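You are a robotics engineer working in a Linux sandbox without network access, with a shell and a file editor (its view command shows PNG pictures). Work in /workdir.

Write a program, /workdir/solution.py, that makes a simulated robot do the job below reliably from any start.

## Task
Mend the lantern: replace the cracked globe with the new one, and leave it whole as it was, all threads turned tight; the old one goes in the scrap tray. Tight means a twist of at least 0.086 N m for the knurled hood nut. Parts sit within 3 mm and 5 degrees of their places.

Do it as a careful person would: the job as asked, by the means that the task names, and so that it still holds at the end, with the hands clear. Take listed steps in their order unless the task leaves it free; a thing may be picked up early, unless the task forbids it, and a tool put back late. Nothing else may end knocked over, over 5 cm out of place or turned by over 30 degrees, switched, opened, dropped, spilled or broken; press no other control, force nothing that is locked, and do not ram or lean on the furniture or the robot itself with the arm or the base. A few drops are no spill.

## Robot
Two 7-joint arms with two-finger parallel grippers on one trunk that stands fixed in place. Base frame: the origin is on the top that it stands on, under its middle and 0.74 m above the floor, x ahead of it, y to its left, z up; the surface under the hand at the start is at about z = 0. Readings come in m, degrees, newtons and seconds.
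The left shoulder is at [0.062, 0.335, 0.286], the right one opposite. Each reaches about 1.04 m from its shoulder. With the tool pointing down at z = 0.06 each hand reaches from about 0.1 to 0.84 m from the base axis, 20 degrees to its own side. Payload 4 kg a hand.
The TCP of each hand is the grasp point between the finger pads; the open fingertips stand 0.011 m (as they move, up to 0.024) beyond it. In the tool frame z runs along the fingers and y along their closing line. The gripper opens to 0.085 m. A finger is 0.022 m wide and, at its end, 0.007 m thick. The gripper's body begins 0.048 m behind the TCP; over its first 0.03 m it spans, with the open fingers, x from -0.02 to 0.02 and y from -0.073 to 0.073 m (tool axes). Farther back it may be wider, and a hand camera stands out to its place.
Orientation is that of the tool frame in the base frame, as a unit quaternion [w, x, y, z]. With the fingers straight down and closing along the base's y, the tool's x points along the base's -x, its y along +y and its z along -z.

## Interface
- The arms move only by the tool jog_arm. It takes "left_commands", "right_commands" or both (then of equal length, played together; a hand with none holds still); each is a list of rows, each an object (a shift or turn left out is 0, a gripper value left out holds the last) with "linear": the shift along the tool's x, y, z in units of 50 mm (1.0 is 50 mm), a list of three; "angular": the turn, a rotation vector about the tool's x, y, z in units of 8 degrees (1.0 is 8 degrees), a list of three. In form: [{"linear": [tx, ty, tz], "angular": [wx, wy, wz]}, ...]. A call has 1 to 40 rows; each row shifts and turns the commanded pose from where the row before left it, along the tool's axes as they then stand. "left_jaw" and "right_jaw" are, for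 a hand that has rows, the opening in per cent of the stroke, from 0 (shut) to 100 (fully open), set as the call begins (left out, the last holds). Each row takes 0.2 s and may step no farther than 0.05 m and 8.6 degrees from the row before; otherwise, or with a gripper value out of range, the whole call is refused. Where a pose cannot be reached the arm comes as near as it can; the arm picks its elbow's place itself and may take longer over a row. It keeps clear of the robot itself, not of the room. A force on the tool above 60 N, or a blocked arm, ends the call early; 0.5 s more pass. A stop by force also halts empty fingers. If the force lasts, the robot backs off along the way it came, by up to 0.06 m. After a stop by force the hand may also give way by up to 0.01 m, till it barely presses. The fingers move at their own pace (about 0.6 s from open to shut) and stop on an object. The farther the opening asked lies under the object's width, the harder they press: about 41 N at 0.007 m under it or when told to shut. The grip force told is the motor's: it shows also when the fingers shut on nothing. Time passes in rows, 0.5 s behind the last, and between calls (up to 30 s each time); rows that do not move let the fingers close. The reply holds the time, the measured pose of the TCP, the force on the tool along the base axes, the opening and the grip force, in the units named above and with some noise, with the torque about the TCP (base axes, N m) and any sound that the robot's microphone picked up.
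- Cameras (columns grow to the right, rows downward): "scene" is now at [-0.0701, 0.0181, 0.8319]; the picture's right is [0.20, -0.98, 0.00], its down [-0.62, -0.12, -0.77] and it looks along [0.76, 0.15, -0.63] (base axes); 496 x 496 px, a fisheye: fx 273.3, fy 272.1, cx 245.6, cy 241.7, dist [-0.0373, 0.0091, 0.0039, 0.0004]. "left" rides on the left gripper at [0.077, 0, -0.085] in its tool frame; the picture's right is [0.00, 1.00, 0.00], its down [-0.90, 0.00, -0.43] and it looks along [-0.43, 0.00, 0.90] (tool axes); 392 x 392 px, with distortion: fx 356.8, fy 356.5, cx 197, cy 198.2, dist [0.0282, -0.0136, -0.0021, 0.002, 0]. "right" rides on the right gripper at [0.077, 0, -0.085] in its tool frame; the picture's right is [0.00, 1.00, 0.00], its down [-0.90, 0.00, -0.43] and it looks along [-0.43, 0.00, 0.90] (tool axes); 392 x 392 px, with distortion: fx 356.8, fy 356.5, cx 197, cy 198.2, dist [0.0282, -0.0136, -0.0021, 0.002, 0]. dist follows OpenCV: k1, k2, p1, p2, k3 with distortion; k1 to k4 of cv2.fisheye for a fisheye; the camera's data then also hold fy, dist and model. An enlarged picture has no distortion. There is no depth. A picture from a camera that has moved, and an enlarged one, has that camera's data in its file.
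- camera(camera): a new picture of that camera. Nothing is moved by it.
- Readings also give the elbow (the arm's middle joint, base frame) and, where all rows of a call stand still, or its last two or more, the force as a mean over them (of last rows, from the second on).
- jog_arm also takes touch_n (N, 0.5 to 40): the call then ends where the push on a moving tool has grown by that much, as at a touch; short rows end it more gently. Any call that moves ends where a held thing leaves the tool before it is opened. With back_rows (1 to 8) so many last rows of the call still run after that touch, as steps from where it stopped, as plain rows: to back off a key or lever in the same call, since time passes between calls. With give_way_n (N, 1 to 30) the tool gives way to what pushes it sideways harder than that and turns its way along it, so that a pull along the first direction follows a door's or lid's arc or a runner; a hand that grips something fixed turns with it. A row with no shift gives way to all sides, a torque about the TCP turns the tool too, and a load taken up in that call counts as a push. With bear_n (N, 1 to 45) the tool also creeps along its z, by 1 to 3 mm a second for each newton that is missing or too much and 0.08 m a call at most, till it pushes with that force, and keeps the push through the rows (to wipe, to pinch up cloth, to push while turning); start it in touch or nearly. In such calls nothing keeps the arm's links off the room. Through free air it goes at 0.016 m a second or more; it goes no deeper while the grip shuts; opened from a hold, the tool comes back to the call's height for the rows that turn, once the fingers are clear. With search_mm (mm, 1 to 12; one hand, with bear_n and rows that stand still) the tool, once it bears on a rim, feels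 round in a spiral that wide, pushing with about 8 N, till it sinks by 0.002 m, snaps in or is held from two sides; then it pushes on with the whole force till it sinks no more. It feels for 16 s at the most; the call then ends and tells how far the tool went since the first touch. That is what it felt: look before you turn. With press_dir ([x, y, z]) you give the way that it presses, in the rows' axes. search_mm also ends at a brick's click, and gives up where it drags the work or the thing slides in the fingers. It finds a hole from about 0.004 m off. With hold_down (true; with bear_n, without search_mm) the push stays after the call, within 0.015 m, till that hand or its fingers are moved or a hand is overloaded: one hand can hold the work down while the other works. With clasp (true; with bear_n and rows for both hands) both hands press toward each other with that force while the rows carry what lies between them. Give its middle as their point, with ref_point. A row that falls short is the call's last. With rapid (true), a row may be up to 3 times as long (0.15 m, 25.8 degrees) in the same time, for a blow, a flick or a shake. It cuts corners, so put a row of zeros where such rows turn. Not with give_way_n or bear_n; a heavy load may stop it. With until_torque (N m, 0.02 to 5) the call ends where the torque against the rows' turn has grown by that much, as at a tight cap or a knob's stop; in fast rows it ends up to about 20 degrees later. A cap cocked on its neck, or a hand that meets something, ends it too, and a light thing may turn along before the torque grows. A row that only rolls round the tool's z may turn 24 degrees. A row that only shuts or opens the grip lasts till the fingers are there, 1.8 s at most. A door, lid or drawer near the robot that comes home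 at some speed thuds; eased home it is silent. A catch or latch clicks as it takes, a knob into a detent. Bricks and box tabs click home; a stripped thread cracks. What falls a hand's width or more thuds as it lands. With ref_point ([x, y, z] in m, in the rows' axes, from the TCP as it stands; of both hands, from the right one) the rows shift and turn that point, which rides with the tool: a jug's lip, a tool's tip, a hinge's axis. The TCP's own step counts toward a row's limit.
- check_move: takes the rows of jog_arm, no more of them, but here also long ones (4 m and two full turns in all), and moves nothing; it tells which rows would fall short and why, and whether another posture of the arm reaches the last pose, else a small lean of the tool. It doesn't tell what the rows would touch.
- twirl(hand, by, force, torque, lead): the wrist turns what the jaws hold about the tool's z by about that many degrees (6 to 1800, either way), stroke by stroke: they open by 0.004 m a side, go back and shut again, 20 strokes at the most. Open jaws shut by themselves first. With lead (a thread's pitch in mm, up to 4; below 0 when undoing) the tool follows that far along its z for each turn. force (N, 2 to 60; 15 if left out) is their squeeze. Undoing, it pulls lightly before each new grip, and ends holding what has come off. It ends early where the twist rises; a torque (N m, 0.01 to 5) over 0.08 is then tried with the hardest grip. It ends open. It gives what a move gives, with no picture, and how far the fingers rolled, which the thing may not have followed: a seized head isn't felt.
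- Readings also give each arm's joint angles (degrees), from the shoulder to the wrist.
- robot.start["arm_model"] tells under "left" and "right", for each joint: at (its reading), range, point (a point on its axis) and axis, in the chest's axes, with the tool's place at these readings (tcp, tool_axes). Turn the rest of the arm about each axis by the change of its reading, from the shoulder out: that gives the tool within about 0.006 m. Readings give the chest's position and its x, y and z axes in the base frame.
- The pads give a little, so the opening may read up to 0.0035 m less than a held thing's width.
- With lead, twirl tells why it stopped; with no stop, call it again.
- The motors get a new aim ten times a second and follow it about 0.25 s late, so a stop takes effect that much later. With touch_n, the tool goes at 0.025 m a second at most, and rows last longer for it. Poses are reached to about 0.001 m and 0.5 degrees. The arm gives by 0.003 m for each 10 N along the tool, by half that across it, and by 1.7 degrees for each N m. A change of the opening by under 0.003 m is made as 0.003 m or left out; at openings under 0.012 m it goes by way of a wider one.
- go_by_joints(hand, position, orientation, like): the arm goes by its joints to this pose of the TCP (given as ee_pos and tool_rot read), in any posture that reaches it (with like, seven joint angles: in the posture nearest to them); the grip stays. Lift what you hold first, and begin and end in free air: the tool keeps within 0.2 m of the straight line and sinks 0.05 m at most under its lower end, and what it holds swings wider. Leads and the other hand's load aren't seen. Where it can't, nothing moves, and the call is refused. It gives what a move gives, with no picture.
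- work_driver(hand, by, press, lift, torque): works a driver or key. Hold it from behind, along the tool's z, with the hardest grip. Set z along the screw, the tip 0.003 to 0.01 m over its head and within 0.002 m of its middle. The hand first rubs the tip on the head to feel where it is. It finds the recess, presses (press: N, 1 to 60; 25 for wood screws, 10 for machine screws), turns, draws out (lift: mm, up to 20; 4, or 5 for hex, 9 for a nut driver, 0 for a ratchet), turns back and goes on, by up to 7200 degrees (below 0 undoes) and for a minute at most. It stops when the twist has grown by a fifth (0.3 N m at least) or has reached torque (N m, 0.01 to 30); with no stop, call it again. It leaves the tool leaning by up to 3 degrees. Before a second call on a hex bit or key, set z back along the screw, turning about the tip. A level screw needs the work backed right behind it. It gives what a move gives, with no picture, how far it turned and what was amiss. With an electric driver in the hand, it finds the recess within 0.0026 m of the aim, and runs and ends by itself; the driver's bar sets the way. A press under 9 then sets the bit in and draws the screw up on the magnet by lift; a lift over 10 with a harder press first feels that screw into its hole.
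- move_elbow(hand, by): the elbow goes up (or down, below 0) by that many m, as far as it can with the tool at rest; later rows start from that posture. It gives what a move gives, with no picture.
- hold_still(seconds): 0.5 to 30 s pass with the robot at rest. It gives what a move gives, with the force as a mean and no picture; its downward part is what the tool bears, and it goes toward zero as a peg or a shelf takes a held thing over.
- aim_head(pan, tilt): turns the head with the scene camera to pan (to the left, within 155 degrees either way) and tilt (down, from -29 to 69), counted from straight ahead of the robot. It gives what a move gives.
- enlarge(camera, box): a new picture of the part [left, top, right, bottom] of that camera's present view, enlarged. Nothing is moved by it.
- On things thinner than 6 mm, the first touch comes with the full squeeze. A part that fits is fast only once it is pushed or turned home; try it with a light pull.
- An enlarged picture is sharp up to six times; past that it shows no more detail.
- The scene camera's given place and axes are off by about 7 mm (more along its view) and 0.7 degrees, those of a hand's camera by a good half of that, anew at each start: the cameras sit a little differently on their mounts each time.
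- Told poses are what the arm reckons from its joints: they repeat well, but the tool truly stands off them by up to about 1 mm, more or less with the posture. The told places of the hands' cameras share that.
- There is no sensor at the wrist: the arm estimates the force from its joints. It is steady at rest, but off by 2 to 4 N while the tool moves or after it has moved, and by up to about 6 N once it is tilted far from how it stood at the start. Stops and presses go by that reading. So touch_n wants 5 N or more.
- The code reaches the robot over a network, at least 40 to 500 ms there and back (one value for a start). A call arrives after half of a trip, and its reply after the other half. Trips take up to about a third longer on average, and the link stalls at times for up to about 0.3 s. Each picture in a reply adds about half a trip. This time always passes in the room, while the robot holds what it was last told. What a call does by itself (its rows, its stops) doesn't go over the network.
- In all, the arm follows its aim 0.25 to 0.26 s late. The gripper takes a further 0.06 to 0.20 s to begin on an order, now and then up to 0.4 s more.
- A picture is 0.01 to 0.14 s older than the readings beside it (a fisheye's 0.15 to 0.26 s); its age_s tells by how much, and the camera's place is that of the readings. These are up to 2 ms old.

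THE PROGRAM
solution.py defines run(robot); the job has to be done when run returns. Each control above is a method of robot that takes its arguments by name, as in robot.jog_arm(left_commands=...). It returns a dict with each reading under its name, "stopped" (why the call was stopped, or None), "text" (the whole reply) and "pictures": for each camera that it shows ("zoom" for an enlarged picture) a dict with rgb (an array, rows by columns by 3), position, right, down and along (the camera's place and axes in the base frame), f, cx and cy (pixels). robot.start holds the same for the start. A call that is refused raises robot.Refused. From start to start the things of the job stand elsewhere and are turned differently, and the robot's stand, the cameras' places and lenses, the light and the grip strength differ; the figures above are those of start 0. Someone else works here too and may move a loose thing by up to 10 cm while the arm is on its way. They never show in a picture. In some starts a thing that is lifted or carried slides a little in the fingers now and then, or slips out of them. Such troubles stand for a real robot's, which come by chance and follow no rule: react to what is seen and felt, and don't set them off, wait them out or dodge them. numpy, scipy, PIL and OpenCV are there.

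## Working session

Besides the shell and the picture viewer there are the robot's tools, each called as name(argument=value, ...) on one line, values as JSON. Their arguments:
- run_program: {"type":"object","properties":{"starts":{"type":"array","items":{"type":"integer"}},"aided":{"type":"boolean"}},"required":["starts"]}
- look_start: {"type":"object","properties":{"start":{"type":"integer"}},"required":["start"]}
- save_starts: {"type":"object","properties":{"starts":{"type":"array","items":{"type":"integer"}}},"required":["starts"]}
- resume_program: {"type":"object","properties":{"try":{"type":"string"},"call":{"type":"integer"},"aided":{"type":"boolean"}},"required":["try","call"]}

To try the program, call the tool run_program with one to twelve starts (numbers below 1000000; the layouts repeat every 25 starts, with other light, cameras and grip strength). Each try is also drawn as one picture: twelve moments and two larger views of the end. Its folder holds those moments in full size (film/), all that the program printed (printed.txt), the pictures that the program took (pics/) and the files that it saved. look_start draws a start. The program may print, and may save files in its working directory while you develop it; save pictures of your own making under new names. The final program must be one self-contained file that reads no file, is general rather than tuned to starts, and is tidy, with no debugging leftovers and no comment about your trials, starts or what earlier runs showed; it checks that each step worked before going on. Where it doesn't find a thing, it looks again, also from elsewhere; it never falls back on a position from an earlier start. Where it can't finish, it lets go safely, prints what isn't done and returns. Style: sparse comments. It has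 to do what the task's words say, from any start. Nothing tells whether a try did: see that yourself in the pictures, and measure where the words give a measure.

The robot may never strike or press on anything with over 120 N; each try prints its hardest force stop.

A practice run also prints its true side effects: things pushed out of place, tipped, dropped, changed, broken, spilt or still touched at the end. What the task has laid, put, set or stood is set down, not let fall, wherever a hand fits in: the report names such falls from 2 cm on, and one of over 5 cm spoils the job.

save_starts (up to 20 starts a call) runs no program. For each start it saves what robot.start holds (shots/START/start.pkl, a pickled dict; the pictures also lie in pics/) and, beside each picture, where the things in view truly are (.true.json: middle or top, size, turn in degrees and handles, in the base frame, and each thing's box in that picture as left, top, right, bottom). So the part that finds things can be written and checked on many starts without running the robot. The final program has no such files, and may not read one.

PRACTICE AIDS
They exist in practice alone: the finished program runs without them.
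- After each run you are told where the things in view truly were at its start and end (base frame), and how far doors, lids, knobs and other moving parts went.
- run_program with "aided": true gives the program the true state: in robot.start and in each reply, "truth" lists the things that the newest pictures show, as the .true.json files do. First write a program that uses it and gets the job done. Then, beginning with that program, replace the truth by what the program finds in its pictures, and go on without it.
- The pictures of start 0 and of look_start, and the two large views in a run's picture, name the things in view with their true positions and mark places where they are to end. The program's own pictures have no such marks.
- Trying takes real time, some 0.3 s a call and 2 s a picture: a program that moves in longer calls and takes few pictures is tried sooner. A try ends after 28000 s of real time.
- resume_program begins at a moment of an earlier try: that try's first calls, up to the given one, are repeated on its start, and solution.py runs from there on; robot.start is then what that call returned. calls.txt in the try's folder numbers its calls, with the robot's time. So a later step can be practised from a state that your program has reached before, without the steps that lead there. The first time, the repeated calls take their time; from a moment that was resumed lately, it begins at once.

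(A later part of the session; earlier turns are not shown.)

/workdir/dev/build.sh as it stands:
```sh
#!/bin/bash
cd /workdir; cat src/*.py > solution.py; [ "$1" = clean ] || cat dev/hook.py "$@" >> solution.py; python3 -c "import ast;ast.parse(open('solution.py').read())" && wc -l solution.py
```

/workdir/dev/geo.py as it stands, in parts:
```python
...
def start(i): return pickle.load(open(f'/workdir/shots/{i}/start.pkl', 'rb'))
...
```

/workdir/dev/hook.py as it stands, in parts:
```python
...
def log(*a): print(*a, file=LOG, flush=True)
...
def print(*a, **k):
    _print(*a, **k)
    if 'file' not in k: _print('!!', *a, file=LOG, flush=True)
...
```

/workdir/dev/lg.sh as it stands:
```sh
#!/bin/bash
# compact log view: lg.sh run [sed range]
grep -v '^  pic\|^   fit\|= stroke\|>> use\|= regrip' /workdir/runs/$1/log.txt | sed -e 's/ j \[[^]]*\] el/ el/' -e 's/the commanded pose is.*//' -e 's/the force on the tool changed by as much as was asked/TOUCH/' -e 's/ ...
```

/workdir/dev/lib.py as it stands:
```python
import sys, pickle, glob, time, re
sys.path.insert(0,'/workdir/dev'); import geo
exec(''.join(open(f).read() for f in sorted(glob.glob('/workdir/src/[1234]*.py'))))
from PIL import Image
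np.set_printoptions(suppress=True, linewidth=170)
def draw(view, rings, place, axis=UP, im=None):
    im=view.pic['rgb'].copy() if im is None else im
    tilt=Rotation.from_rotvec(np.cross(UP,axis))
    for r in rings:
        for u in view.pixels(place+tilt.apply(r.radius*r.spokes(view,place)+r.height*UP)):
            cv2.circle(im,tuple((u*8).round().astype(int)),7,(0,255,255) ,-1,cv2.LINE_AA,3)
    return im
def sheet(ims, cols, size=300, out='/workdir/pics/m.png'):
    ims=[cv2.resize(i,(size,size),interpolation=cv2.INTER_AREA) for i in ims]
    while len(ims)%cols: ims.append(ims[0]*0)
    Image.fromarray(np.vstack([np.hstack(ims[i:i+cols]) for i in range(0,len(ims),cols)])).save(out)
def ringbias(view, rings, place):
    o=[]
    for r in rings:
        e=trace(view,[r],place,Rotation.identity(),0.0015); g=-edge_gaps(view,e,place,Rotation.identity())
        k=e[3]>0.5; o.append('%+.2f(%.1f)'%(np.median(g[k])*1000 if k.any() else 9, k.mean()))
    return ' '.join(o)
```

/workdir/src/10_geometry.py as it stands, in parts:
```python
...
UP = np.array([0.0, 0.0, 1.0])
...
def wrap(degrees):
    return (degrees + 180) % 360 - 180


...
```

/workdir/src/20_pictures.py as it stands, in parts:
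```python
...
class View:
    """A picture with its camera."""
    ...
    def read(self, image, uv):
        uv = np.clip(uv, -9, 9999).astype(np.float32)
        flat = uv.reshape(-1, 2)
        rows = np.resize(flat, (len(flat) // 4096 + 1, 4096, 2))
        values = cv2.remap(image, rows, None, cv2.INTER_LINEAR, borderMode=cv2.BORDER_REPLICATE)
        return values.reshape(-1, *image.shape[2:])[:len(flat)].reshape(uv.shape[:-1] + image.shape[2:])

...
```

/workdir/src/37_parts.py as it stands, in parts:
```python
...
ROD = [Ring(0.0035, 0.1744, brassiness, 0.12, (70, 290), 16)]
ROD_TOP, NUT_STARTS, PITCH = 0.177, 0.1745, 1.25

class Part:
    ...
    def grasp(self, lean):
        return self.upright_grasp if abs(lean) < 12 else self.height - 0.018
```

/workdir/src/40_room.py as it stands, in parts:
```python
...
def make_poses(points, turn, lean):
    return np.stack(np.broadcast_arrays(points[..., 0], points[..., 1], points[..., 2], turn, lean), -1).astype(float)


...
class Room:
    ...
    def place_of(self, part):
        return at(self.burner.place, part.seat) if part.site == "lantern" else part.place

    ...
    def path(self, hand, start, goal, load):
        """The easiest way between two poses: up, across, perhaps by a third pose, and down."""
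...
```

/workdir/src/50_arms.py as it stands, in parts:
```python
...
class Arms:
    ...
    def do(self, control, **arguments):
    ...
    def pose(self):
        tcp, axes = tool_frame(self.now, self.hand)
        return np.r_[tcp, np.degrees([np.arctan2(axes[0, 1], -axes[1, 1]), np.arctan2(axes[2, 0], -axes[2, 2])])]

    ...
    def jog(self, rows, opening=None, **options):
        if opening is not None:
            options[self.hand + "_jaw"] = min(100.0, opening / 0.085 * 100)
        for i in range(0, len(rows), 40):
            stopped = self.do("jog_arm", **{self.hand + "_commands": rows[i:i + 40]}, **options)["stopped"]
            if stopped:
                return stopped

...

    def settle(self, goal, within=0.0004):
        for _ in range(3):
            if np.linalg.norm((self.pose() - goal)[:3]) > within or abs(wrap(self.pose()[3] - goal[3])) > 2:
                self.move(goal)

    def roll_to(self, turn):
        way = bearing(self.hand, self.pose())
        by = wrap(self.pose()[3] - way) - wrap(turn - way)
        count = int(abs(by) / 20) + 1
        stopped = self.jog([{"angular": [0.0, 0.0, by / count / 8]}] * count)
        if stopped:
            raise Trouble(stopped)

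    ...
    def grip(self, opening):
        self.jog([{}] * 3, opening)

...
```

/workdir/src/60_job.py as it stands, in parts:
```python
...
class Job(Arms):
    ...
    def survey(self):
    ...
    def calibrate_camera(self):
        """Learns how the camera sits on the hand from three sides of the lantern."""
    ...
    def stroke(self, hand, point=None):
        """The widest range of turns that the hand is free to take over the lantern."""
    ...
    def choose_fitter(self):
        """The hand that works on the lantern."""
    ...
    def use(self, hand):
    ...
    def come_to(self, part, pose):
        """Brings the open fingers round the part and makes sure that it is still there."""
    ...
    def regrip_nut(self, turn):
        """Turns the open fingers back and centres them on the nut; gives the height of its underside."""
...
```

```bash
cd /workdir && grep 'CAL' runs/019_start*/log.txt; cat > dev/show.py <<'E'
import sys; sys.path.insert(0,'/workdir/dev')
from lib import *
run=sys.argv[1]; S=pickle.load(open(f'/workdir/runs/{run}/shots.pkl','rb')); ims=[]
for i in map(int,sys.argv[2:]):
    s=S[i]; v=View(s['pic'], s['mount'] if s['mount'] is not None and s['cam']!='scene' else np.zeros(6)); im=s['pic']['rgb'].copy()
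    for name,place,share,_ in s.get('fits',[])[-1:]:
        if name in globals(): im=draw(v,globals()[name],place,im=im)
        cv2.putText(im,'%s %.2f'%(name,share),(5,45),0,0.6,(255,255,0),2)
    cv2.putText(im,str(i),(5,20),0,0.7,(255,255,0),2); ims.append(im)
sheet(ims,min(4,len(ims)),392)
E
awk '/>> put \(nut, lantern/{f=1} f' runs/019_start1/log.txt | grep 'pic\|fit\|TRUE' | head -40 | cut -c1-150
```

```text
runs/019_start0/log.txt:   CAL ([0.4031, 0.0381, 0.0], [2.5823, 2.3156, -2.7396, -0.214, 0.3347, 0.1119], 0.0002)
runs/019_start1/log.txt:   CAL ([0.24, 0.0103, 0.0], [-1.5534, 1.6183, -6.9632, -0.3943, -0.3928, -0.0229], 0.0004)
runs/019_start21/log.txt:   CAL ([0.3933, -0.0908, 0.0], [2.9949, 2.1792, -5.2269, 0.0664, -0.067, 0.0828], 0.0002)
  pic 66 left
   TRUE K[0.24, 0.01, 0.199] y175.0 t0
   fit BASE [0.2398, 0.0103, 0.0] share 1.00
  pic 67 left
   fit ROD [0.2419, 0.0146, 0.0] share 0.66
  pic 68 left
   fit NUT [0.2401, 0.0103, 0.1932] share 0.96
  pic 69 left
   TRUE K[0.242, 0.015, 0.199] y175.0 t0
   fit BASE [0.2402, 0.0102, 0.0] share 1.00
  pic 70 left
   fit ROD [0.2352, 0.0129, 0.0] share 0.71
  pic 71 left
   fit NUT [0.2421, 0.0151, 0.1926] share 0.96
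  pic 72 left
   TRUE K[0.235, 0.012, 0.199] y175.0 t0
   fit BASE [0.2403, 0.0104, 0.0] share 1.00
  pic 73 left
   TRUE K[0.235, 0.012, 0.198] y175.0 t0
   fit ROD [0.2422, 0.0143, 0.0] share 0.74
  pic 74 left
   fit NUT [0.2355, 0.0131, 0.1925] share 0.94
  pic 75 left
   TRUE K[0.242, 0.014, 0.199] y175.0 t0
   fit BASE [0.2399, 0.0103, 0.0] share 1.00
  pic 76 left
   fit ROD [0.2391, 0.0114, 0.0] share 0.57
  pic 77 left
   fit NUT [0.2428, 0.0143, 0.1927] share 0.93
  pic 78 left
   TRUE B[0.239, 0.012, 0.089] y-88.0 t0; N[0.238, 0.011, 0.109] y30.0 t0; G[0.238, 0.012, 0.11] y-90.0 t0; H[0.238, 0.011, 0.155] y-84.0 t0; K[0.239,
   fit NUT [0.2402, 0.0146, 0.1743] share 0.96
  pic 79 left
   TRUE N[0.239, 0.011, 0.109] y30.0 t0; H[0.239, 0.011, 0.155] y-84.0 t0; K[0.239, 0.012, 0.18] y126.0 t0
   fit NUT [0.2394, 0.0142, 0.1735] share 1.00
  pic 80 left
   TRUE K[0.239, 0.012, 0.179] y-73.0 t0
   fit NUT [0.2389, 0.0144, 0.1727] share 1.00
  pic 81 left
   TRUE K[0.239, 0.012, 0.179] y82.0 t0
```

```bash
cd /workdir && python3 dev/show.py 019_start1 66 67 68 76 78 79 80 81 && dev/lg.sh 019_start1 | awk '/>> put \(nut lantern/{f=1} f' | sed -n 28,52p | cut -c1-170
```

```text
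  = see (BASE [.2402 .0102 .0] .015) -> [.2403 .0104 .0]
   TRUE K[.235 .012 .198] y175.0 t0
  = see (ROD [.2403 .0104 .0] .004) -> [.2422 .0143 .0]
  = see_held () -> ([.2355 .0131 .1925] .0)
505.1 j1  [.2428 .0139 .2094] [63.9 .0] F [-0.1 -.5 -.4] Tz 0.12 g 0.0252 36.7 el 0.06 
505.9 j1  [.2426 .0124 .2098] [63.9 .0] F [.0 -.2 -.4] Tz 0.13 g 0.0252 37.1 el 0.06 
506.6 j1  [.2417 .0122 .2105] [63.9 .0] F [.1 -.5 -.5] Tz 0.1 g 0.0252 37.0 el 0.06 
508.6 j10 ((touch_n 6)) [.2416 .013 .2041] [63.9 .0] F [.1 .8 .1] Tz 0.09 g 0.0252 36.1 el 0.06 ["row 7 : TOUCH; the commanded pose now lies on the row's line as far alon
509.3 j1  [.2417 .0122 .2073] [63.9 .0] F [.0 .2 -.8] Tz 0.07 g 0.0252 37.0 el 0.06 
511.1 j9 ((touch_n 6)) [.2423 .0135 .2042] [63.9 .0] F [.3 .9 .7] Tz 0.05 g 0.0252 37.3 el 0.06 ["row 6 : TOUCH; the commanded pose now lies on the row's line as far alon
  = feel ([.2422 .0128 .2012 63.9135 .0] .003 .004) -> 0.0029
512.0 j2  [.2422 .0131 .2191] [63.9 .0] F [.5 .7 -1.1] Tz -0.15 g 0.0252 37.1 el 0.06 
   TRUE K[.242 .014 .199] y175.0 t0
  = see (BASE [.2403 .0104 .0] .015) -> [.2399 .0103 .0]
  = see (ROD [.2399 .0103 .0] .004) -> [.2391 .0114 .0]
  = see_held () -> ([.2428 .0143 .1927] .0)
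513.3 j1  [.2391 .0115 .2101] [63.9 .0] F [.6 .3 -1.0] Tz -0.03 g 0.0252 36.6 el 0.06 
514.1 j1  [.2377 .0116 .2095] [63.9 .0] F [.4 .0 -.7] Tz -0.05 g 0.0252 37.0 el 0.06 
514.8 j1  [.2386 .0117 .2091] [63.9 .0] F [.5 -.1 -.4] Tz 0.0 g 0.0252 36.6 el 0.06 
516.9 j10 ((touch_n 6)) [.2389 .0113 .2016] [63.9 .0] F [2.4 .5 .1] Tz 0.06 g 0.0252 37.2 el 0.06 ["row 7 : TOUCH; the commanded pose now lies on the row's line as far al
  = feel ([.2385 .0114 .2009 63.9135 .0] .003 .004) -> 0.0007
>> run_down ()
526.4 twirl 0 ((by 205.0)) [.2385 .0111 .201] [-141.5 -.1] F [.0 -.1 1.3] Tz 0.02 g 0.0379 0.0 el 0.14 ['rolled: 205.0' 'strokes: 2']
529.6 j11  [.2386 .0105 .2009] [64.1 -.1] F [-0.3 .6 .5] Tz 0.07 g 0.0379 0.1 el 0.26 
   TRUE B[.239 .012 .089] y-88.0 t0; N[.238 .011 .109] y30.0 t0; G[.238 .012 .11] y-90.0 t0; H[.238 .011 .155] y-84.0 t0; K[.239 .012 .18] y-29.0 t0
```

View /workdir/pics/m.png

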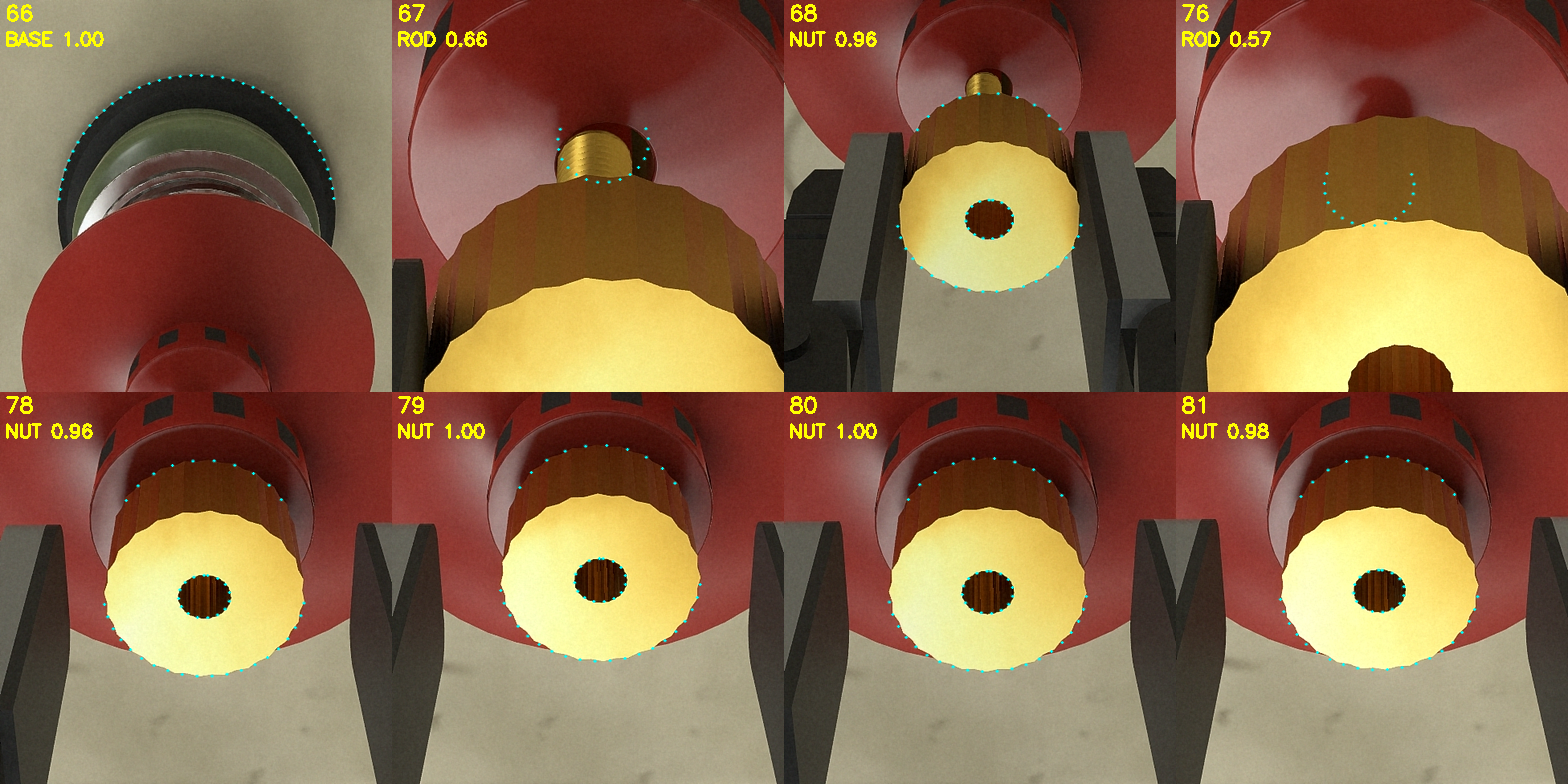

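```bash
cd /workdir && for r in 004 006 007; do echo == $r; grep -B1 twirl runs/${r}_start0/calls.txt | head -6; grep -i 'stroke\|rolled' runs/${r}_start0/printed.txt | cut -c1-300 | head -8; done; python3 - <<'E'
import pickle
s=pickle.load(open('/workdir/shots/0/start.pkl','rb'))
for j in s['arm_model']['left']['joints'] if isinstance(s['arm_model']['left'],dict) and 'joints' in s['arm_model']['left'] else [s['arm_model']['left']]: print(j)
E
grep -A1 '^[0-9.]* twirl' runs/019_start0/log.txt | grep -o '^[0-9.]* [a-z_]* \| j \[[^]]*\] el [0-9.]*' | paste - - | sed -n '1,6p;23,28p'; tail -22 runs/019_start1/log.txt | grep -v 'pic\|fit' | cut -c1-330;  grep 'twirl' runs/019_start0/log.txt | tail -1
```

```text
== 004
9 14.2 s camera
10 25.9 s twirl
11 26.1 s camera
12 38.1 s twirl
13 38.3 s camera
14 58.4 s twirl
     fingers rolled: -180.0
     strokes: 2
     fingers rolled: -180.0
     strokes: 2
     fingers rolled: -180.0
     strokes: 2
     fingers rolled: -180.0
     strokes: 3
== 006
3 5.5 s jog_arm
4 68.4 s twirl
5 68.6 s camera
6 139.1 s twirl
7 139.2 s camera
8 208.0 s twirl
     fingers rolled: -830.0
     strokes: 5
     fingers rolled: -720.0
     strokes: 5
     fingers rolled: -730.0
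     strokes: 5
== 007
3 5.5 s jog_arm
4 68.4 s twirl
5 68.6 s camera
6 139.1 s twirl
7 139.2 s camera
8 208.0 s twirl
{'at': [27.02, 0.47, -2.82, 90.04, 0.0, 89.56, 150.31], 'range': [[-175.0, 175.0], [-126.0, 126.0], [-175.0, 175.0], [2.0, 145.0], [-175.0, 175.0], [-117.0, 117.0], [-175.0, 175.0]], 'point': [[0.06, 0.33, -0.1283], [0.0624, 0.3348, 0.0], [0.0669, 0.3397, 0.2104], [0.0653, 0.3334, 0.4208], [0.2429, 0.2241, 0.4189], [0.3347, 0.1713, 0.418], [0.3344, 0.1712, 0.2505]], 'axis': [[0.0, 0.0, -1.0], [0.4543, 0.8908, 0.0], [0.0074, -0.0038, 1.0], [0.4976, 0.8674, -0.0004], [0.8674, -0.4976, -0.009], [0.4976, 0.8674, -0.0003], [-0.0013, 0.0004, -1.0]], 'slides': [False, False, False, False, False, False, False], 'tcp': [0.3342, 0.1712, 0.1085], 'tool_axes': [[-1.0, 0.0026, 0.0013], [0.0026, 1.0, 0.0004], [-0.0013, 0.0004, -1.0]]}
64.8 twirl 	 j [56, 26, 24, 96, -12, 61, -103] el 0.05
68.8 jog_a 	 j [-2, 56, -88, 94, 57, 86, 76] el 0.29
84.9 twirl 	 j [25, 27, -22, 94, 11, 61, -124] el 0.05
89.2 jog_a 	 j [-2, 60, -92, 93, 60, 90, 74] el 0.31
102.7 twirl 	 j [22, 28, -27, 94, 14, 61, -127] el 0.07
107.0 jog_a 	 j [-2, 61, -93, 93, 60, 91, 74] el 0.31
509.7 twirl 	 j [39, 25, -2, 95, 1, 60, 80] el 0.01
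513.3 jog_a 	 j [87, 53, 91, 97, -53, 87, -75] el 0.28
525.2 twirl 	 j [40, 25, 0, 95, 0, 60, 81] el 0.00
528.8 jog_a 	 j [86, 50, 86, 97, -50, 83, -78] el 0.26
540.0 twirl 	 j [39, 25, -2, 95, 1, 60, 80] el 0.01
543.7 jog_a 	 j [86, 53, 91, 97, -53, 86, -75] el 0.28
957.4 jog_a 1  [0.2552, 0.0386, 0.197] [63.2, -0.2] F [-0.2, -0.8, 0.6] Tz 0.01 g 0.04 0.1 j [114, 41, 93, 115, -43, 74, -68] el 0.26 
  = regrip_nut (63.7223) -> 0.1693
981.9 twirl 0 ((hand, left), (by, 205.0), (force, 20), (lead, 1.25)) [0.2577, 0.038, 0.1968] [-140.5, 0.2] F [0.6, -0.1, -0.1] Tz 0.09 g 0.04 0.1 j [56, 14, 0, 113, 0, 54, 85] el 0.00 ['fingers rolled: 205.0', 'strokes: 4']
985.2 jog_a 11  [0.2578, 0.0383, 0.1966] [64.0, -0.1] F [0.4, -0.9, 0.7] Tz -0.04 g 0.04 0.1 j [113, 44, 96, 115, -45, 76, -66] el 0.28 
   TRUE B[0.258, 0.038, 0.089] y-131.0 t0; N[0.258, 0.038, 0.109] y-5.0 t0; G[0.258, 0.039, 0.11] y-133.0 t0; H[0.258, 0.038, 0.155] y-127.0 t0; K[0.258, 0.038, 0.175] y109.0 t0
  = see (NUT, [0.2577, 0.038, 0.1688], 0.004, xyz) -> [0.259, 0.0413, 0.1692]
986.2 jog_a 1  [0.2591, 0.0412, 0.1977] [63.8, -0.1] F [-0.5, -1.0, 0.6] Tz 0.03 g 0.0405 0.2 j [113, 43, 96, 115, -45, 76, -66] el 0.27 
986.9 jog_a 1  [0.2589, 0.041, 0.1964] [63.2, 0.1] F [0.1, -0.3, 0.5] Tz 0.04 g 0.04 0.1 j [114, 43, 96, 115, -45, 75, -65] el 0.28 
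987.7 jog_a 1  [0.2591, 0.041, 0.1975] [63.9, -0.1] F [0.1, 0.0, 0.6] Tz 0.04 g 0.04 0.1 j [113, 43, 96, 115, -45, 76, -66] el 0.27 
  = regrip_nut (63.7223) -> 0.1692
1019.5 twirl 0 ((hand, left), (by, 205.0), (force, 20), (lead, 1.25)) [0.2602, 0.0416, 0.1972] [-139.7, 0.0] F [0.7, -0.8, 0.5] Tz 0.1 g 0.04 0.0 j [50, 14, -6, 113, 2, 54, 82] el 0.01 ['fingers rolled: 205.0', 'strokes: 5']
1022.8 jog_a 11  [0.2603, 0.0411, 0.1973] [63.9, 0.1] F [0.3, -1.3, 0.5] Tz -0.03 g 0.0405 0.1 j [113, 42, 94, 115, -44, 75, -67] el 0.27 
   TRUE B[0.261, 0.042, 0.089] y50.0 t0; N[0.261, 0.042, 0.109] y177.0 t0; G[0.261, 0.042, 0.11] y48.0 t0; H[0.261, 0.043, 0.155] y54.0 t0; K[0.261, 0.042, 0.175] y-70.0 t0
  = see (NUT, [0.2602, 0.0416, 0.1692], 0.004, xyz) -> [0.2618, 0.0453, 0.1689]
1023.7 jog_a 1  [0.2609, 0.0458, 0.1972] [63.6, 0.0] F [0.8, -1.0, 0.6] Tz 0.02 g 0.0405 0.1 j [113, 42, 94, 115, -43, 74, -66] el 0.27 
1024.5 jog_a 1  [0.262, 0.0455, 0.1969] [63.6, -0.1] F [0.5, -1.0, 0.9] Tz -0.05 g 0.04 0.0 j [113, 42, 95, 115, -44, 74, -66] el 0.27 
  = regrip_nut (63.7223) -> 0.1689
!! not done: the nut does not go down
695.8 twirl 0 ((hand, left), (by, 205.0), (force, 20), (lead, 1.25)) [0.4028, 0.039, 0.1957] [53.7, -0.6] F [2.0, 1.0, -2.0] Tz 0.06 g 0.04 0.0 j [83, 41, 72, 97, -41, 74, -55] el 0.20 ['fingers rolled: 92.0', 'strokes: 4', 'stopped: it turns too hard, or the strokes slip, at about 0.38 N m']
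```

```bash
cd /workdir && python3 - <<'E'
def edit(f):
    global s,fn
    fn=f; s=open(f).read()
def rep(a,b):
    global s
    assert s.count(a)==1,(s.count(a),a)
    s=s.replace(a,b); open(fn,'w').write(s)
edit('src/37_parts.py'); rep('0.177, 0.1745, 1.25','0.177, 0.1745, 1.0')
edit('src/50_arms.py'); rep('count = int(abs(by) / 20) + 1','count = int(abs(by) / 8) + 1')
rep('def settle(self, goal, within=0.0004):\n        for _ in range(3):','def settle(self, goal, within=0.0006):\n        for _ in range(3):')
E
cat > dev/x_tight.py <<'E'
def _run(robot):
    j=Job(robot); j.survey(); j.choose_fitter(); j.use(j.fitter); j.calibrate_camera()
    low,high=j.stroke(j.hand); nut=j.nut
    def peek(tag):
        t={x['name']:x for x in j.do('camera',camera=j.hand)['truth'] if 'yaw' in x and 'centre' in x}
        b,k=t.get('lantern burner'),t['knurled hood nut']
        log('   ##',tag,'burner',b and b['yaw'],b and b['centre'][:2],'hood',t['lantern hood']['yaw'],'nut',k['yaw'],k['centre'][2],'rel',b and wrap(k['yaw']-b['yaw']))
    def pressed(n,step,**o):
        a=j.pose()[3]; st=j.jog([{}]*3+[{"angular":[0.,0.,step/8]}]*n,bear_n=10,**o); peek('pressed %s went %.1f %s'%(o,wrap(a-j.pose()[3]),bool(st))); return st
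    j.come_to(nut, make_poses(j.room.place_of(nut)+nut.grasp(0)*UP, low, 0)); peek('start')
    j.grip(nut.shut); pressed(8,-4); j.grip(0.04); j.regrip_nut(low)
    for _ in range(2):
        j.do("twirl",hand=j.hand,by=low-high+10,force=20,lead=-PITCH); peek('undone'); j.regrip_nut(low if _==0 else high)
    for i in range(6):
        j.grip(nut.shut); st=pressed(37,4,until_torque=0.2)
        if st:
            st=pressed(8,2,until_torque=0.2)
            if st: break
        j.grip(0.04); j.regrip_nut(high)
    j.grip(0.04); peek('open'); j.regrip_nut(low)
    j.grip(nut.shut); pressed(12,-4); j.grip(0.04); j.regrip_nut(low)
    j.do("twirl",hand=j.hand,by=-100,force=20,lead=-PITCH); peek('undone'); j.regrip_nut(high)
    j.do("twirl",hand=j.hand,by=high-low-10,force=20,lead=PITCH,torque=0.07); peek('twirled'); j.regrip_nut(high)
    j.grip(nut.shut); pressed(20,2,until_torque=0.15); pressed(20,2,until_torque=0.15); j.grip(0.04); peek('open')
E
dev/build.sh dev/x_tight.py
```

```text
1272 solution.py
```

run_program(starts=[0,8,1,11], aided=true)

```text
start 0: the program ran to its end; ended at 263 s after 133 calls; force stops 0; side effects: none; picture: runs/020_start0/film.png
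truly, at the start (base frame, m): lantern burner middle [0.404, 0.038, 0.089], turned -91.0 degrees; new globe middle [0.413, 0.283, 0.033], turned 56.0 degrees; globe guard middle [0.404, 0.038, 0.11], turned -91.0 degrees; lantern hood middle [0.404, 0.038, 0.155], turned -91.0 degrees; knurled hood nut middle [0.404, 0.038, 0.175], turned -91.0 degrees; cracked globe middle [0.404, 0.038, 0.109], turned -91.0 degrees; scrap tray top [0.36, -0.27, 0.004], turned -90.0 degrees; scrap tray middle [0.36, -0.27, 0.013], turned -90.0 degrees
truly, at the end (base frame, m): lantern burner middle [0.405, 0.038, 0.089], turned -93.0 degrees; new globe middle [0.413, 0.283, 0.033], turned 56.0 degrees; globe guard middle [0.405, 0.037, 0.11], turned -93.0 degrees; lantern hood middle [0.405, 0.037, 0.155], turned -93.0 degrees; knurled hood nut middle [0.405, 0.038, 0.175], turned -97.0 degrees; cracked globe middle [0.405, 0.037, 0.109], turned -92.0 degrees; scrap tray top [0.36, -0.27, 0.004], turned -90.0 degrees; lantern leaflet middle [0.657, -0.129, 0.133], turned -98.0 degrees; scrap tray middle [0.36, -0.27, 0.013], turned -90.0 degrees

start 8: the program ran to its end; ended at 238 s after 111 calls; force stops 0; side effects: none; picture: runs/020_start8/film.png
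truly, at the start (base frame, m): lantern burner middle [0.683, 0.056, 0.089], turned -172.0 degrees; new globe middle [0.876, 0.07, 0.033], turned 134.0 degrees; globe guard middle [0.683, 0.056, 0.11], turned -172.0 degrees; lantern hood middle [0.683, 0.056, 0.155], turned -172.0 degrees; knurled hood nut middle [0.683, 0.056, 0.175], turned -172.0 degrees; cracked globe middle [0.683, 0.056, 0.109], turned -172.0 degrees; scrap tray top [0.23, -0.01, 0.004], turned -180.0 degrees; lantern leaflet middle [0.504, -0.278, 0.133], turned 164.0 degrees
truly, at the end (base frame, m): lantern burner middle [0.683, 0.055, 0.089], turned -172.0 degrees; new globe middle [0.876, 0.07, 0.033], turned 134.0 degrees; globe guard middle [0.684, 0.055, 0.11], turned -172.0 degrees; lantern hood middle [0.684, 0.055, 0.155], turned -173.0 degrees; knurled hood nut middle [0.683, 0.055, 0.175], turned -176.0 degrees; cracked globe middle [0.683, 0.055, 0.109], turned -172.0 degrees; scrap tray top [0.23, -0.01, 0.004], turned -180.0 degrees; lantern leaflet middle [0.504, -0.278, 0.133], turned 164.0 degrees; starch caddy lid middle [1.113, 0.041, 0.094], turned to -0.0 degrees (shut 0.0, open 105.0)
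truly, parts that move: starch caddy lid turns from 0 (shut) to 105 (open) degrees: -0 at the start, -0 to -0 on the way, -0 at the end

start 1: the program ran to its end; ended at 219 s after 106 calls; force stops 0; side effects: none; picture: runs/020_start1/film.png
truly, at the start (base frame, m): lantern burner middle [0.239, 0.01, 0.089], turned -88.0 degrees; new globe middle [0.19, 0.368, 0.033], turned 32.0 degrees; globe guard middle [0.239, 0.01, 0.11], turned -88.0 degrees; lantern hood middle [0.239, 0.01, 0.155], turned -88.0 degrees; knurled hood nut middle [0.239, 0.01, 0.175], turned -88.0 degrees; scrap tray top [0.26, -0.37, 0.004], turned -90.0 degrees; lantern leaflet middle [0.503, -0.171, 0.133], turned -95.0 degrees; scrap tray middle [0.26, -0.37, 0.013], turned -90.0 degrees; starch caddy lid middle [0.209, 0.513, 0.094], turned to -0.0 degrees (shut 0.0, open 105.0)
truly, at the end (base frame, m): lantern burner middle [0.239, 0.009, 0.089], turned -94.0 degrees; new globe middle [0.19, 0.368, 0.033], turned 32.0 degrees; globe guard middle [0.24, 0.009, 0.11], turned -95.0 degrees; lantern hood middle [0.239, 0.009, 0.155], turned -95.0 degrees; knurled hood nut middle [0.239, 0.009, 0.175], turned -100.0 degrees; scrap tray top [0.26, -0.37, 0.004], turned -90.0 degrees; lantern leaflet middle [0.503, -0.171, 0.133], turned -95.0 degrees; scrap tray middle [0.26, -0.37, 0.013], turned -90.0 degrees
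truly, parts that move: starch caddy lid turns from 0 (shut) to 105 (open) degrees: -0 at the start, -0 to -0 on the way, -0 at the end

start 11: the program ran to its end; ended at 267 s after 120 calls; force stops 0; side effects: none; picture: runs/020_start11/film.png
truly, at the start (base frame, m): lantern burner middle [0.233, 0.302, 0.089], turned -65.0 degrees; new globe middle [0.218, 0.013, 0.033], turned -98.0 degrees; globe guard middle [0.233, 0.302, 0.11], turned -65.0 degrees; lantern hood middle [0.233, 0.302, 0.155], turned -65.0 degrees; knurled hood nut middle [0.233, 0.302, 0.175], turned -65.0 degrees; cracked globe middle [0.233, 0.302, 0.109], turned -65.0 degrees; scrap tray top [0.31, -0.32, 0.004], turned -90.0 degrees; lantern leaflet middle [0.581, -0.037, 0.133], turned -86.0 degrees; starch caddy lid middle [0.259, 0.563, 0.094], turned to -0.0 degrees (shut 0.0, open 105.0); starch caddy middle [0.26, 0.56, 0.045], turned -167.0 degrees
truly, at the end (base frame, m): lantern burner middle [0.232, 0.303, 0.089], turned -71.0 degrees; new globe middle [0.218, 0.013, 0.033], turned -98.0 degrees; globe guard middle [0.232, 0.302, 0.11], turned -70.0 degrees; lantern hood middle [0.232, 0.303, 0.155], turned -70.0 degrees; knurled hood nut middle [0.232, 0.303, 0.175], turned -76.0 degrees; cracked globe middle [0.233, 0.303, 0.109], turned -68.0 degrees; starch caddy lid middle [0.259, 0.563, 0.094], turned to -0.0 degrees (shut 0.0, open 105.0); starch caddy middle [0.26, 0.56, 0.045], turned -167.0 degrees
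truly, parts that move: starch caddy lid turns from 0 (shut) to 105 (open) degrees: -0 at the start, -0 to -0 on the way, -0 at the end
```

```bash
cd /workdir && for s in 0 8 1 11; do echo == $s; grep CAL runs/020_start$s/log.txt; grep '##\|!!\|twirl 0\|regrip_nut' runs/020_start$s/log.txt | sed -e 's/.*twirl 0.*\(F \[[^]]*\]\).*el \(.*\)/      twirl \2/' -e "s/{'until_torque': //" -e 's/= regrip_nut.*->/h/' | cut -c1-130 | awk '/^ *h /{printf " | %s",$2; next}{printf "\n%s",$0}'; echo; done; grep 'jog_a 3[01]' runs/020_start1/log.txt | cut -c1-170
```

```text
== 0
   CAL ([0.4033, 0.038, 0.0], [2.1908, 2.2874, -2.8436, -0.2164, 0.2238, 0.3351], 0.0002)

   ## start burner -91.0 [0.404, 0.038] hood -91.0 nut -91.0 0.175 rel 0.0
   ## pressed {} went -31.9 False burner -91.0 [0.404, 0.038] hood -91.0 nut -66.0 0.175 rel 25.0 | 0.1686
      twirl 0.05 ['fingers rolled: -240.0', 'strokes: 2']
   ## undone burner -91.0 [0.404, 0.038] hood -91.0 nut 176.0 0.176 rel -93.0 | 0.1696
      twirl 0.04 ['fingers rolled: -240.0', 'strokes: 2']
   ## undone burner -91.0 [0.404, 0.038] hood -91.0 nut 52.0 0.176 rel 143.0 | 0.1705
   ## pressed 0.2} went 9.5 True burner -91.0 [0.404, 0.038] hood -91.0 nut 53.0 0.176 rel 144.0
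   ## pressed 0.2} went 16.2 False burner -91.0 [0.404, 0.038] hood -91.0 nut 36.0 0.176 rel 127.0 | 0.1705
   ## pressed 0.2} went 26.5 True burner -91.0 [0.404, 0.038] hood -91.0 nut 10.0 0.176 rel 101.0
   ## pressed 0.2} went 16.1 False burner -91.0 [0.404, 0.038] hood -91.0 nut -6.0 0.176 rel 85.0 | 0.1705
   ## pressed 0.2} went 6.4 True burner -91.0 [0.404, 0.038] hood -91.0 nut -13.0 0.176 rel 78.0
   ## pressed 0.2} went 16.3 False burner -91.0 [0.404, 0.038] hood -91.0 nut -29.0 0.176 rel 62.0 | 0.1702
   ## pressed 0.2} went 148.0 False burner -91.0 [0.404, 0.038] hood -91.0 nut -176.0 0.176 rel -85.0 | 0.1697
   ## pressed 0.2} went 147.8 False burner -91.0 [0.405, 0.038] hood -91.0 nut 49.0 0.175 rel 140.0 | 0.1695
   ## pressed 0.2} went 145.7 True burner -91.0 [0.405, 0.038] hood -91.0 nut -84.0 0.175 rel 7.0
   ## pressed 0.2} went 7.3 True burner -91.0 [0.405, 0.038] hood -91.0 nut -91.0 0.175 rel 0.0
   ## open burner -91.0 [0.405, 0.038] hood -91.0 nut -91.0 0.175 rel 0.0 | 0.1688
   ## pressed {} went -47.8 False burner -92.0 [0.405, 0.038] hood -92.0 nut -51.0 0.175 rel 41.0 | 0.1688
      twirl 0.04 ['fingers rolled: -100.0', 'strokes: 2']
   ## undone burner -92.0 [0.405, 0.038] hood -92.0 nut 48.0 0.175 rel 140.0 | 0.1695
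      twirl 0.01 ['fingers rolled: 125.0', 'strokes: 3', 'stopped: the twist at the wrist rose to the torque asked for']
   ## twirled burner -92.0 [0.405, 0.038] hood -92.0 nut -71.0 0.175 rel 21.0 | 0.1693
   ## pressed 0.15} went 23.1 True burner -93.0 [0.405, 0.038] hood -93.0 nut -96.0 0.175 rel -3.0
   ## pressed 0.15} went 1.1 True burner -93.0 [0.405, 0.038] hood -93.0 nut -97.0 0.175 rel -4.0
   ## open burner -93.0 [0.405, 0.038] hood -93.0 nut -97.0 0.175 rel -4.0
== 8
   CAL ([0.6835, 0.0555, 0.0], [2.277, 2.6579, 1.7175, -0.2941, 0.0046, 0.0897], 0.0002)

   ## start burner -172.0 [0.683, 0.056] hood -172.0 nut -172.0 0.175 rel 0.0
   ## pressed {} went -32.1 False burner -172.0 [0.683, 0.056] hood -172.0 nut -140.0 0.175 rel 32.0 | 0.1692
      twirl 0.01 ['fingers rolled: -240.0', 'strokes: 2']
   ## undone burner -172.0 [0.683, 0.056] hood -173.0 nut 101.0 0.176 rel -87.0 | 0.1701
      twirl 0.01 ['fingers rolled: -240.0', 'strokes: 2']
   ## undone burner -172.0 [0.683, 0.056] hood -173.0 nut -21.0 0.176 rel 151.0 | 0.1699
   ## pressed 0.2} went 147.8 False burner -172.0 [0.683, 0.056] hood -173.0 nut -159.0 0.176 rel 13.0 | 0.1694
   ## pressed 0.2} went 148.0 False burner -172.0 [0.683, 0.056] hood -173.0 nut 66.0 0.176 rel -122.0 | 0.1693
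   ## pressed 0.2} went 147.9 False burner -172.0 [0.683, 0.056] hood -173.0 nut -70.0 0.175 rel 102.0 | 0.1686
   ## pressed 0.2} went 124.3 True burner -172.0 [0.683, 0.055] hood -173.0 nut 180.0 0.175 rel -8.0
   ## pressed 0.2} went 0.4 True burner -172.0 [0.683, 0.055] hood -173.0 nut 179.0 0.175 rel -9.0
   ## open burner -172.0 [0.683, 0.055] hood -173.0 nut 179.0 0.175 rel -9.0 | 0.169
   ## pressed {} went -48.0 False burner -172.0 [0.683, 0.055] hood -173.0 nut -124.0 0.175 rel 48.0 | 0.1688
      twirl 0.01 ['fingers rolled: -100.0', 'strokes: 2']
   ## undone burner -172.0 [0.683, 0.055] hood -173.0 nut -27.0 0.175 rel 145.0 | 0.169
      twirl 0.00 ['fingers rolled: 131.0', 'strokes: 3', 'stopped: the twist at the wrist rose to the torque asked for']
   ## twirled burner -172.0 [0.683, 0.055] hood -173.0 nut -171.0 0.175 rel 1.0 | 0.1686
   ## pressed 0.15} went 2.2 True burner -172.0 [0.683, 0.055] hood -173.0 nut -173.0 0.175 rel -1.0
   ## pressed 0.15} went 3.2 True burner -172.0 [0.683, 0.055] hood -173.0 nut -176.0 0.175 rel -4.0
   ## open burner -172.0 [0.683, 0.055] hood -173.0 nut -176.0 0.175 rel -4.0
== 1
   CAL ([0.2399, 0.0101, 0.0], [-1.4835, 1.5986, -6.7747, -0.3769, -0.3443, -0.198], 0.0003)

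   ## start burner -88.0 [0.239, 0.01] hood -88.0 nut -88.0 0.175 rel 0.0
   ## pressed {} went -31.9 False burner -88.0 [0.239, 0.01] hood -88.0 nut -56.0 0.175 rel 32.0 | 0.1685
      twirl 0.01 ['fingers rolled: -240.0', 'strokes: 2']
   ## undone burner -88.0 [0.239, 0.01] hood -88.0 nut -177.0 0.176 rel -89.0 | 0.1694
      twirl 0.01 ['fingers rolled: -240.0', 'strokes: 2']
   ## undone burner -88.0 [0.239, 0.01] hood -88.0 nut 66.0 0.176 rel 154.0 | 0.1708
   ## pressed 0.2} went 148.2 False burner -88.0 [0.239, 0.01] hood -88.0 nut -82.0 0.176 rel 6.0 | 0.1702
   ## pressed 0.2} went 148.1 False burner -88.0 [0.239, 0.01] hood -88.0 nut 118.0 0.176 rel -154.0 | 0.1699
   ## pressed 0.2} went 147.8 False burner -88.0 [0.239, 0.01] hood -88.0 nut -17.0 0.175 rel 71.0 | 0.1696
   ## pressed 0.2} went 91.8 True burner -89.0 [0.239, 0.01] hood -89.0 nut -95.0 0.175 rel -6.0
   ## pressed 0.2} went 2.3 True burner -89.0 [0.239, 0.01] hood -89.0 nut -98.0 0.175 rel -9.0
   ## open burner -89.0 [0.239, 0.01] hood -89.0 nut -98.0 0.175 rel -9.0 | 0.1688
   ## pressed {} went -48.0 False burner -89.0 [0.239, 0.009] hood -89.0 nut -71.0 0.175 rel 18.0 | 0.1686
      twirl 0.05 ['fingers rolled: -100.0', 'strokes: 2']
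   ## undone burner -93.0 [0.239, 0.009] hood -95.0 nut 26.0 0.175 rel 119.0 | 0.1697
      twirl 0.02 ['fingers rolled: 99.0', 'strokes: 3', 'stopped: the twist at the wrist rose to the torque asked for']
   ## twirled burner -93.0 [0.239, 0.009] hood -95.0 nut -88.0 0.175 rel 5.0 | 0.1698
   ## pressed 0.15} went 2.6 True burner -94.0 [0.239, 0.009] hood -95.0 nut -95.0 0.175 rel -1.0
   ## pressed 0.15} went 3.8 True burner -94.0 [0.239, 0.009] hood -95.0 nut -100.0 0.175 rel -6.0
   ## open burner -94.0 [0.239, 0.009] hood -95.0 nut -100.0 0.175 rel -6.0
== 11
   CAL ([0.2327, 0.3023, 0.0], [-2.6038, 1.3851, -5.6245, 0.0912, -0.1692, -0.183], 0.0002)

   ## start burner -65.0 [0.233, 0.302] hood -65.0 nut -65.0 0.175 rel 0.0
   ## pressed {} went -32.1 False burner -66.0 [0.233, 0.302] hood -66.0 nut -41.0 0.175 rel 25.0 | 0.1691
      twirl 0.04 ['fingers rolled: -190.0', 'strokes: 2']
   ## undone burner -66.0 [0.233, 0.302] hood -66.0 nut 149.0 0.176 rel -145.0 | 0.17
      twirl 0.04 ['fingers rolled: -190.0', 'strokes: 2']
   ## undone burner -66.0 [0.233, 0.302] hood -66.0 nut -19.0 0.176 rel 47.0 | 0.1693
   ## pressed 0.2} went 53.0 True burner -66.0 [0.233, 0.302] hood -66.0 nut -61.0 0.176 rel 5.0
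   ## pressed 0.2} went 16.0 False burner -66.0 [0.233, 0.302] hood -66.0 nut -77.0 0.176 rel -11.0 | 0.1691
   ## pressed 0.2} went 147.9 False burner -66.0 [0.233, 0.302] hood -66.0 nut 135.0 0.176 rel -159.0 | 0.1689
   ## pressed 0.2} went 147.8 False burner -66.0 [0.233, 0.302] hood -66.0 nut -20.0 0.175 rel 46.0 | 0.1684
   ## pressed 0.2} went 12.4 True burner -66.0 [0.233, 0.302] hood -66.0 nut -31.0 0.175 rel 35.0
   ## pressed 0.2} went 15.8 False burner -66.0 [0.233, 0.302] hood -66.0 nut -35.0 0.175 rel 31.0 | 0.1682
   ## pressed 0.2} went 35.8 True burner -66.0 [0.233, 0.302] hood -66.0 nut -72.0 0.175 rel -6.0
   ## pressed 0.2} went 0.8 True burner -66.0 [0.233, 0.302] hood -66.0 nut -74.0 0.175 rel -8.0
   ## open burner -66.0 [0.233, 0.302] hood -66.0 nut -74.0 0.175 rel -8.0 | 0.1691
   ## pressed {} went -48.0 False burner -69.0 [0.232, 0.303] hood -69.0 nut -24.0 0.175 rel 45.0 | 0.1691
      twirl 0.02 ['fingers rolled: -100.0', 'strokes: 2']
   ## undone burner -69.0 [0.232, 0.303] hood -69.0 nut 72.0 0.175 rel 141.0 | 0.1686
      twirl 0.02 ['fingers rolled: 125.0', 'strokes: 3', 'stopped: the twist at the wrist rose to the torque asked for']
   ## twirled burner -69.0 [0.232, 0.303] hood -69.0 nut -64.0 0.175 rel 5.0 | 0.1683
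   ## pressed 0.15} went 5.4 True burner -69.0 [0.232, 0.303] hood -69.0 nut -63.0 0.175 rel 6.0
   ## pressed 0.15} went 17.9 True burner -71.0 [0.232, 0.303] hood -70.0 nut -76.0 0.175 rel -5.0
   ## open burner -71.0 [0.232, 0.303] hood -70.0 nut -76.0 0.175 rel -5.0
75.1 jog_a 31  [0.2389, 0.01, 0.1966] [173.8, -0.4] F [0.2, 0.8, 0.0] Tz 0.05 g 0.0407 0.2 j [30, 20, -39, 110, 15, 55, 109] el 0.08 
```

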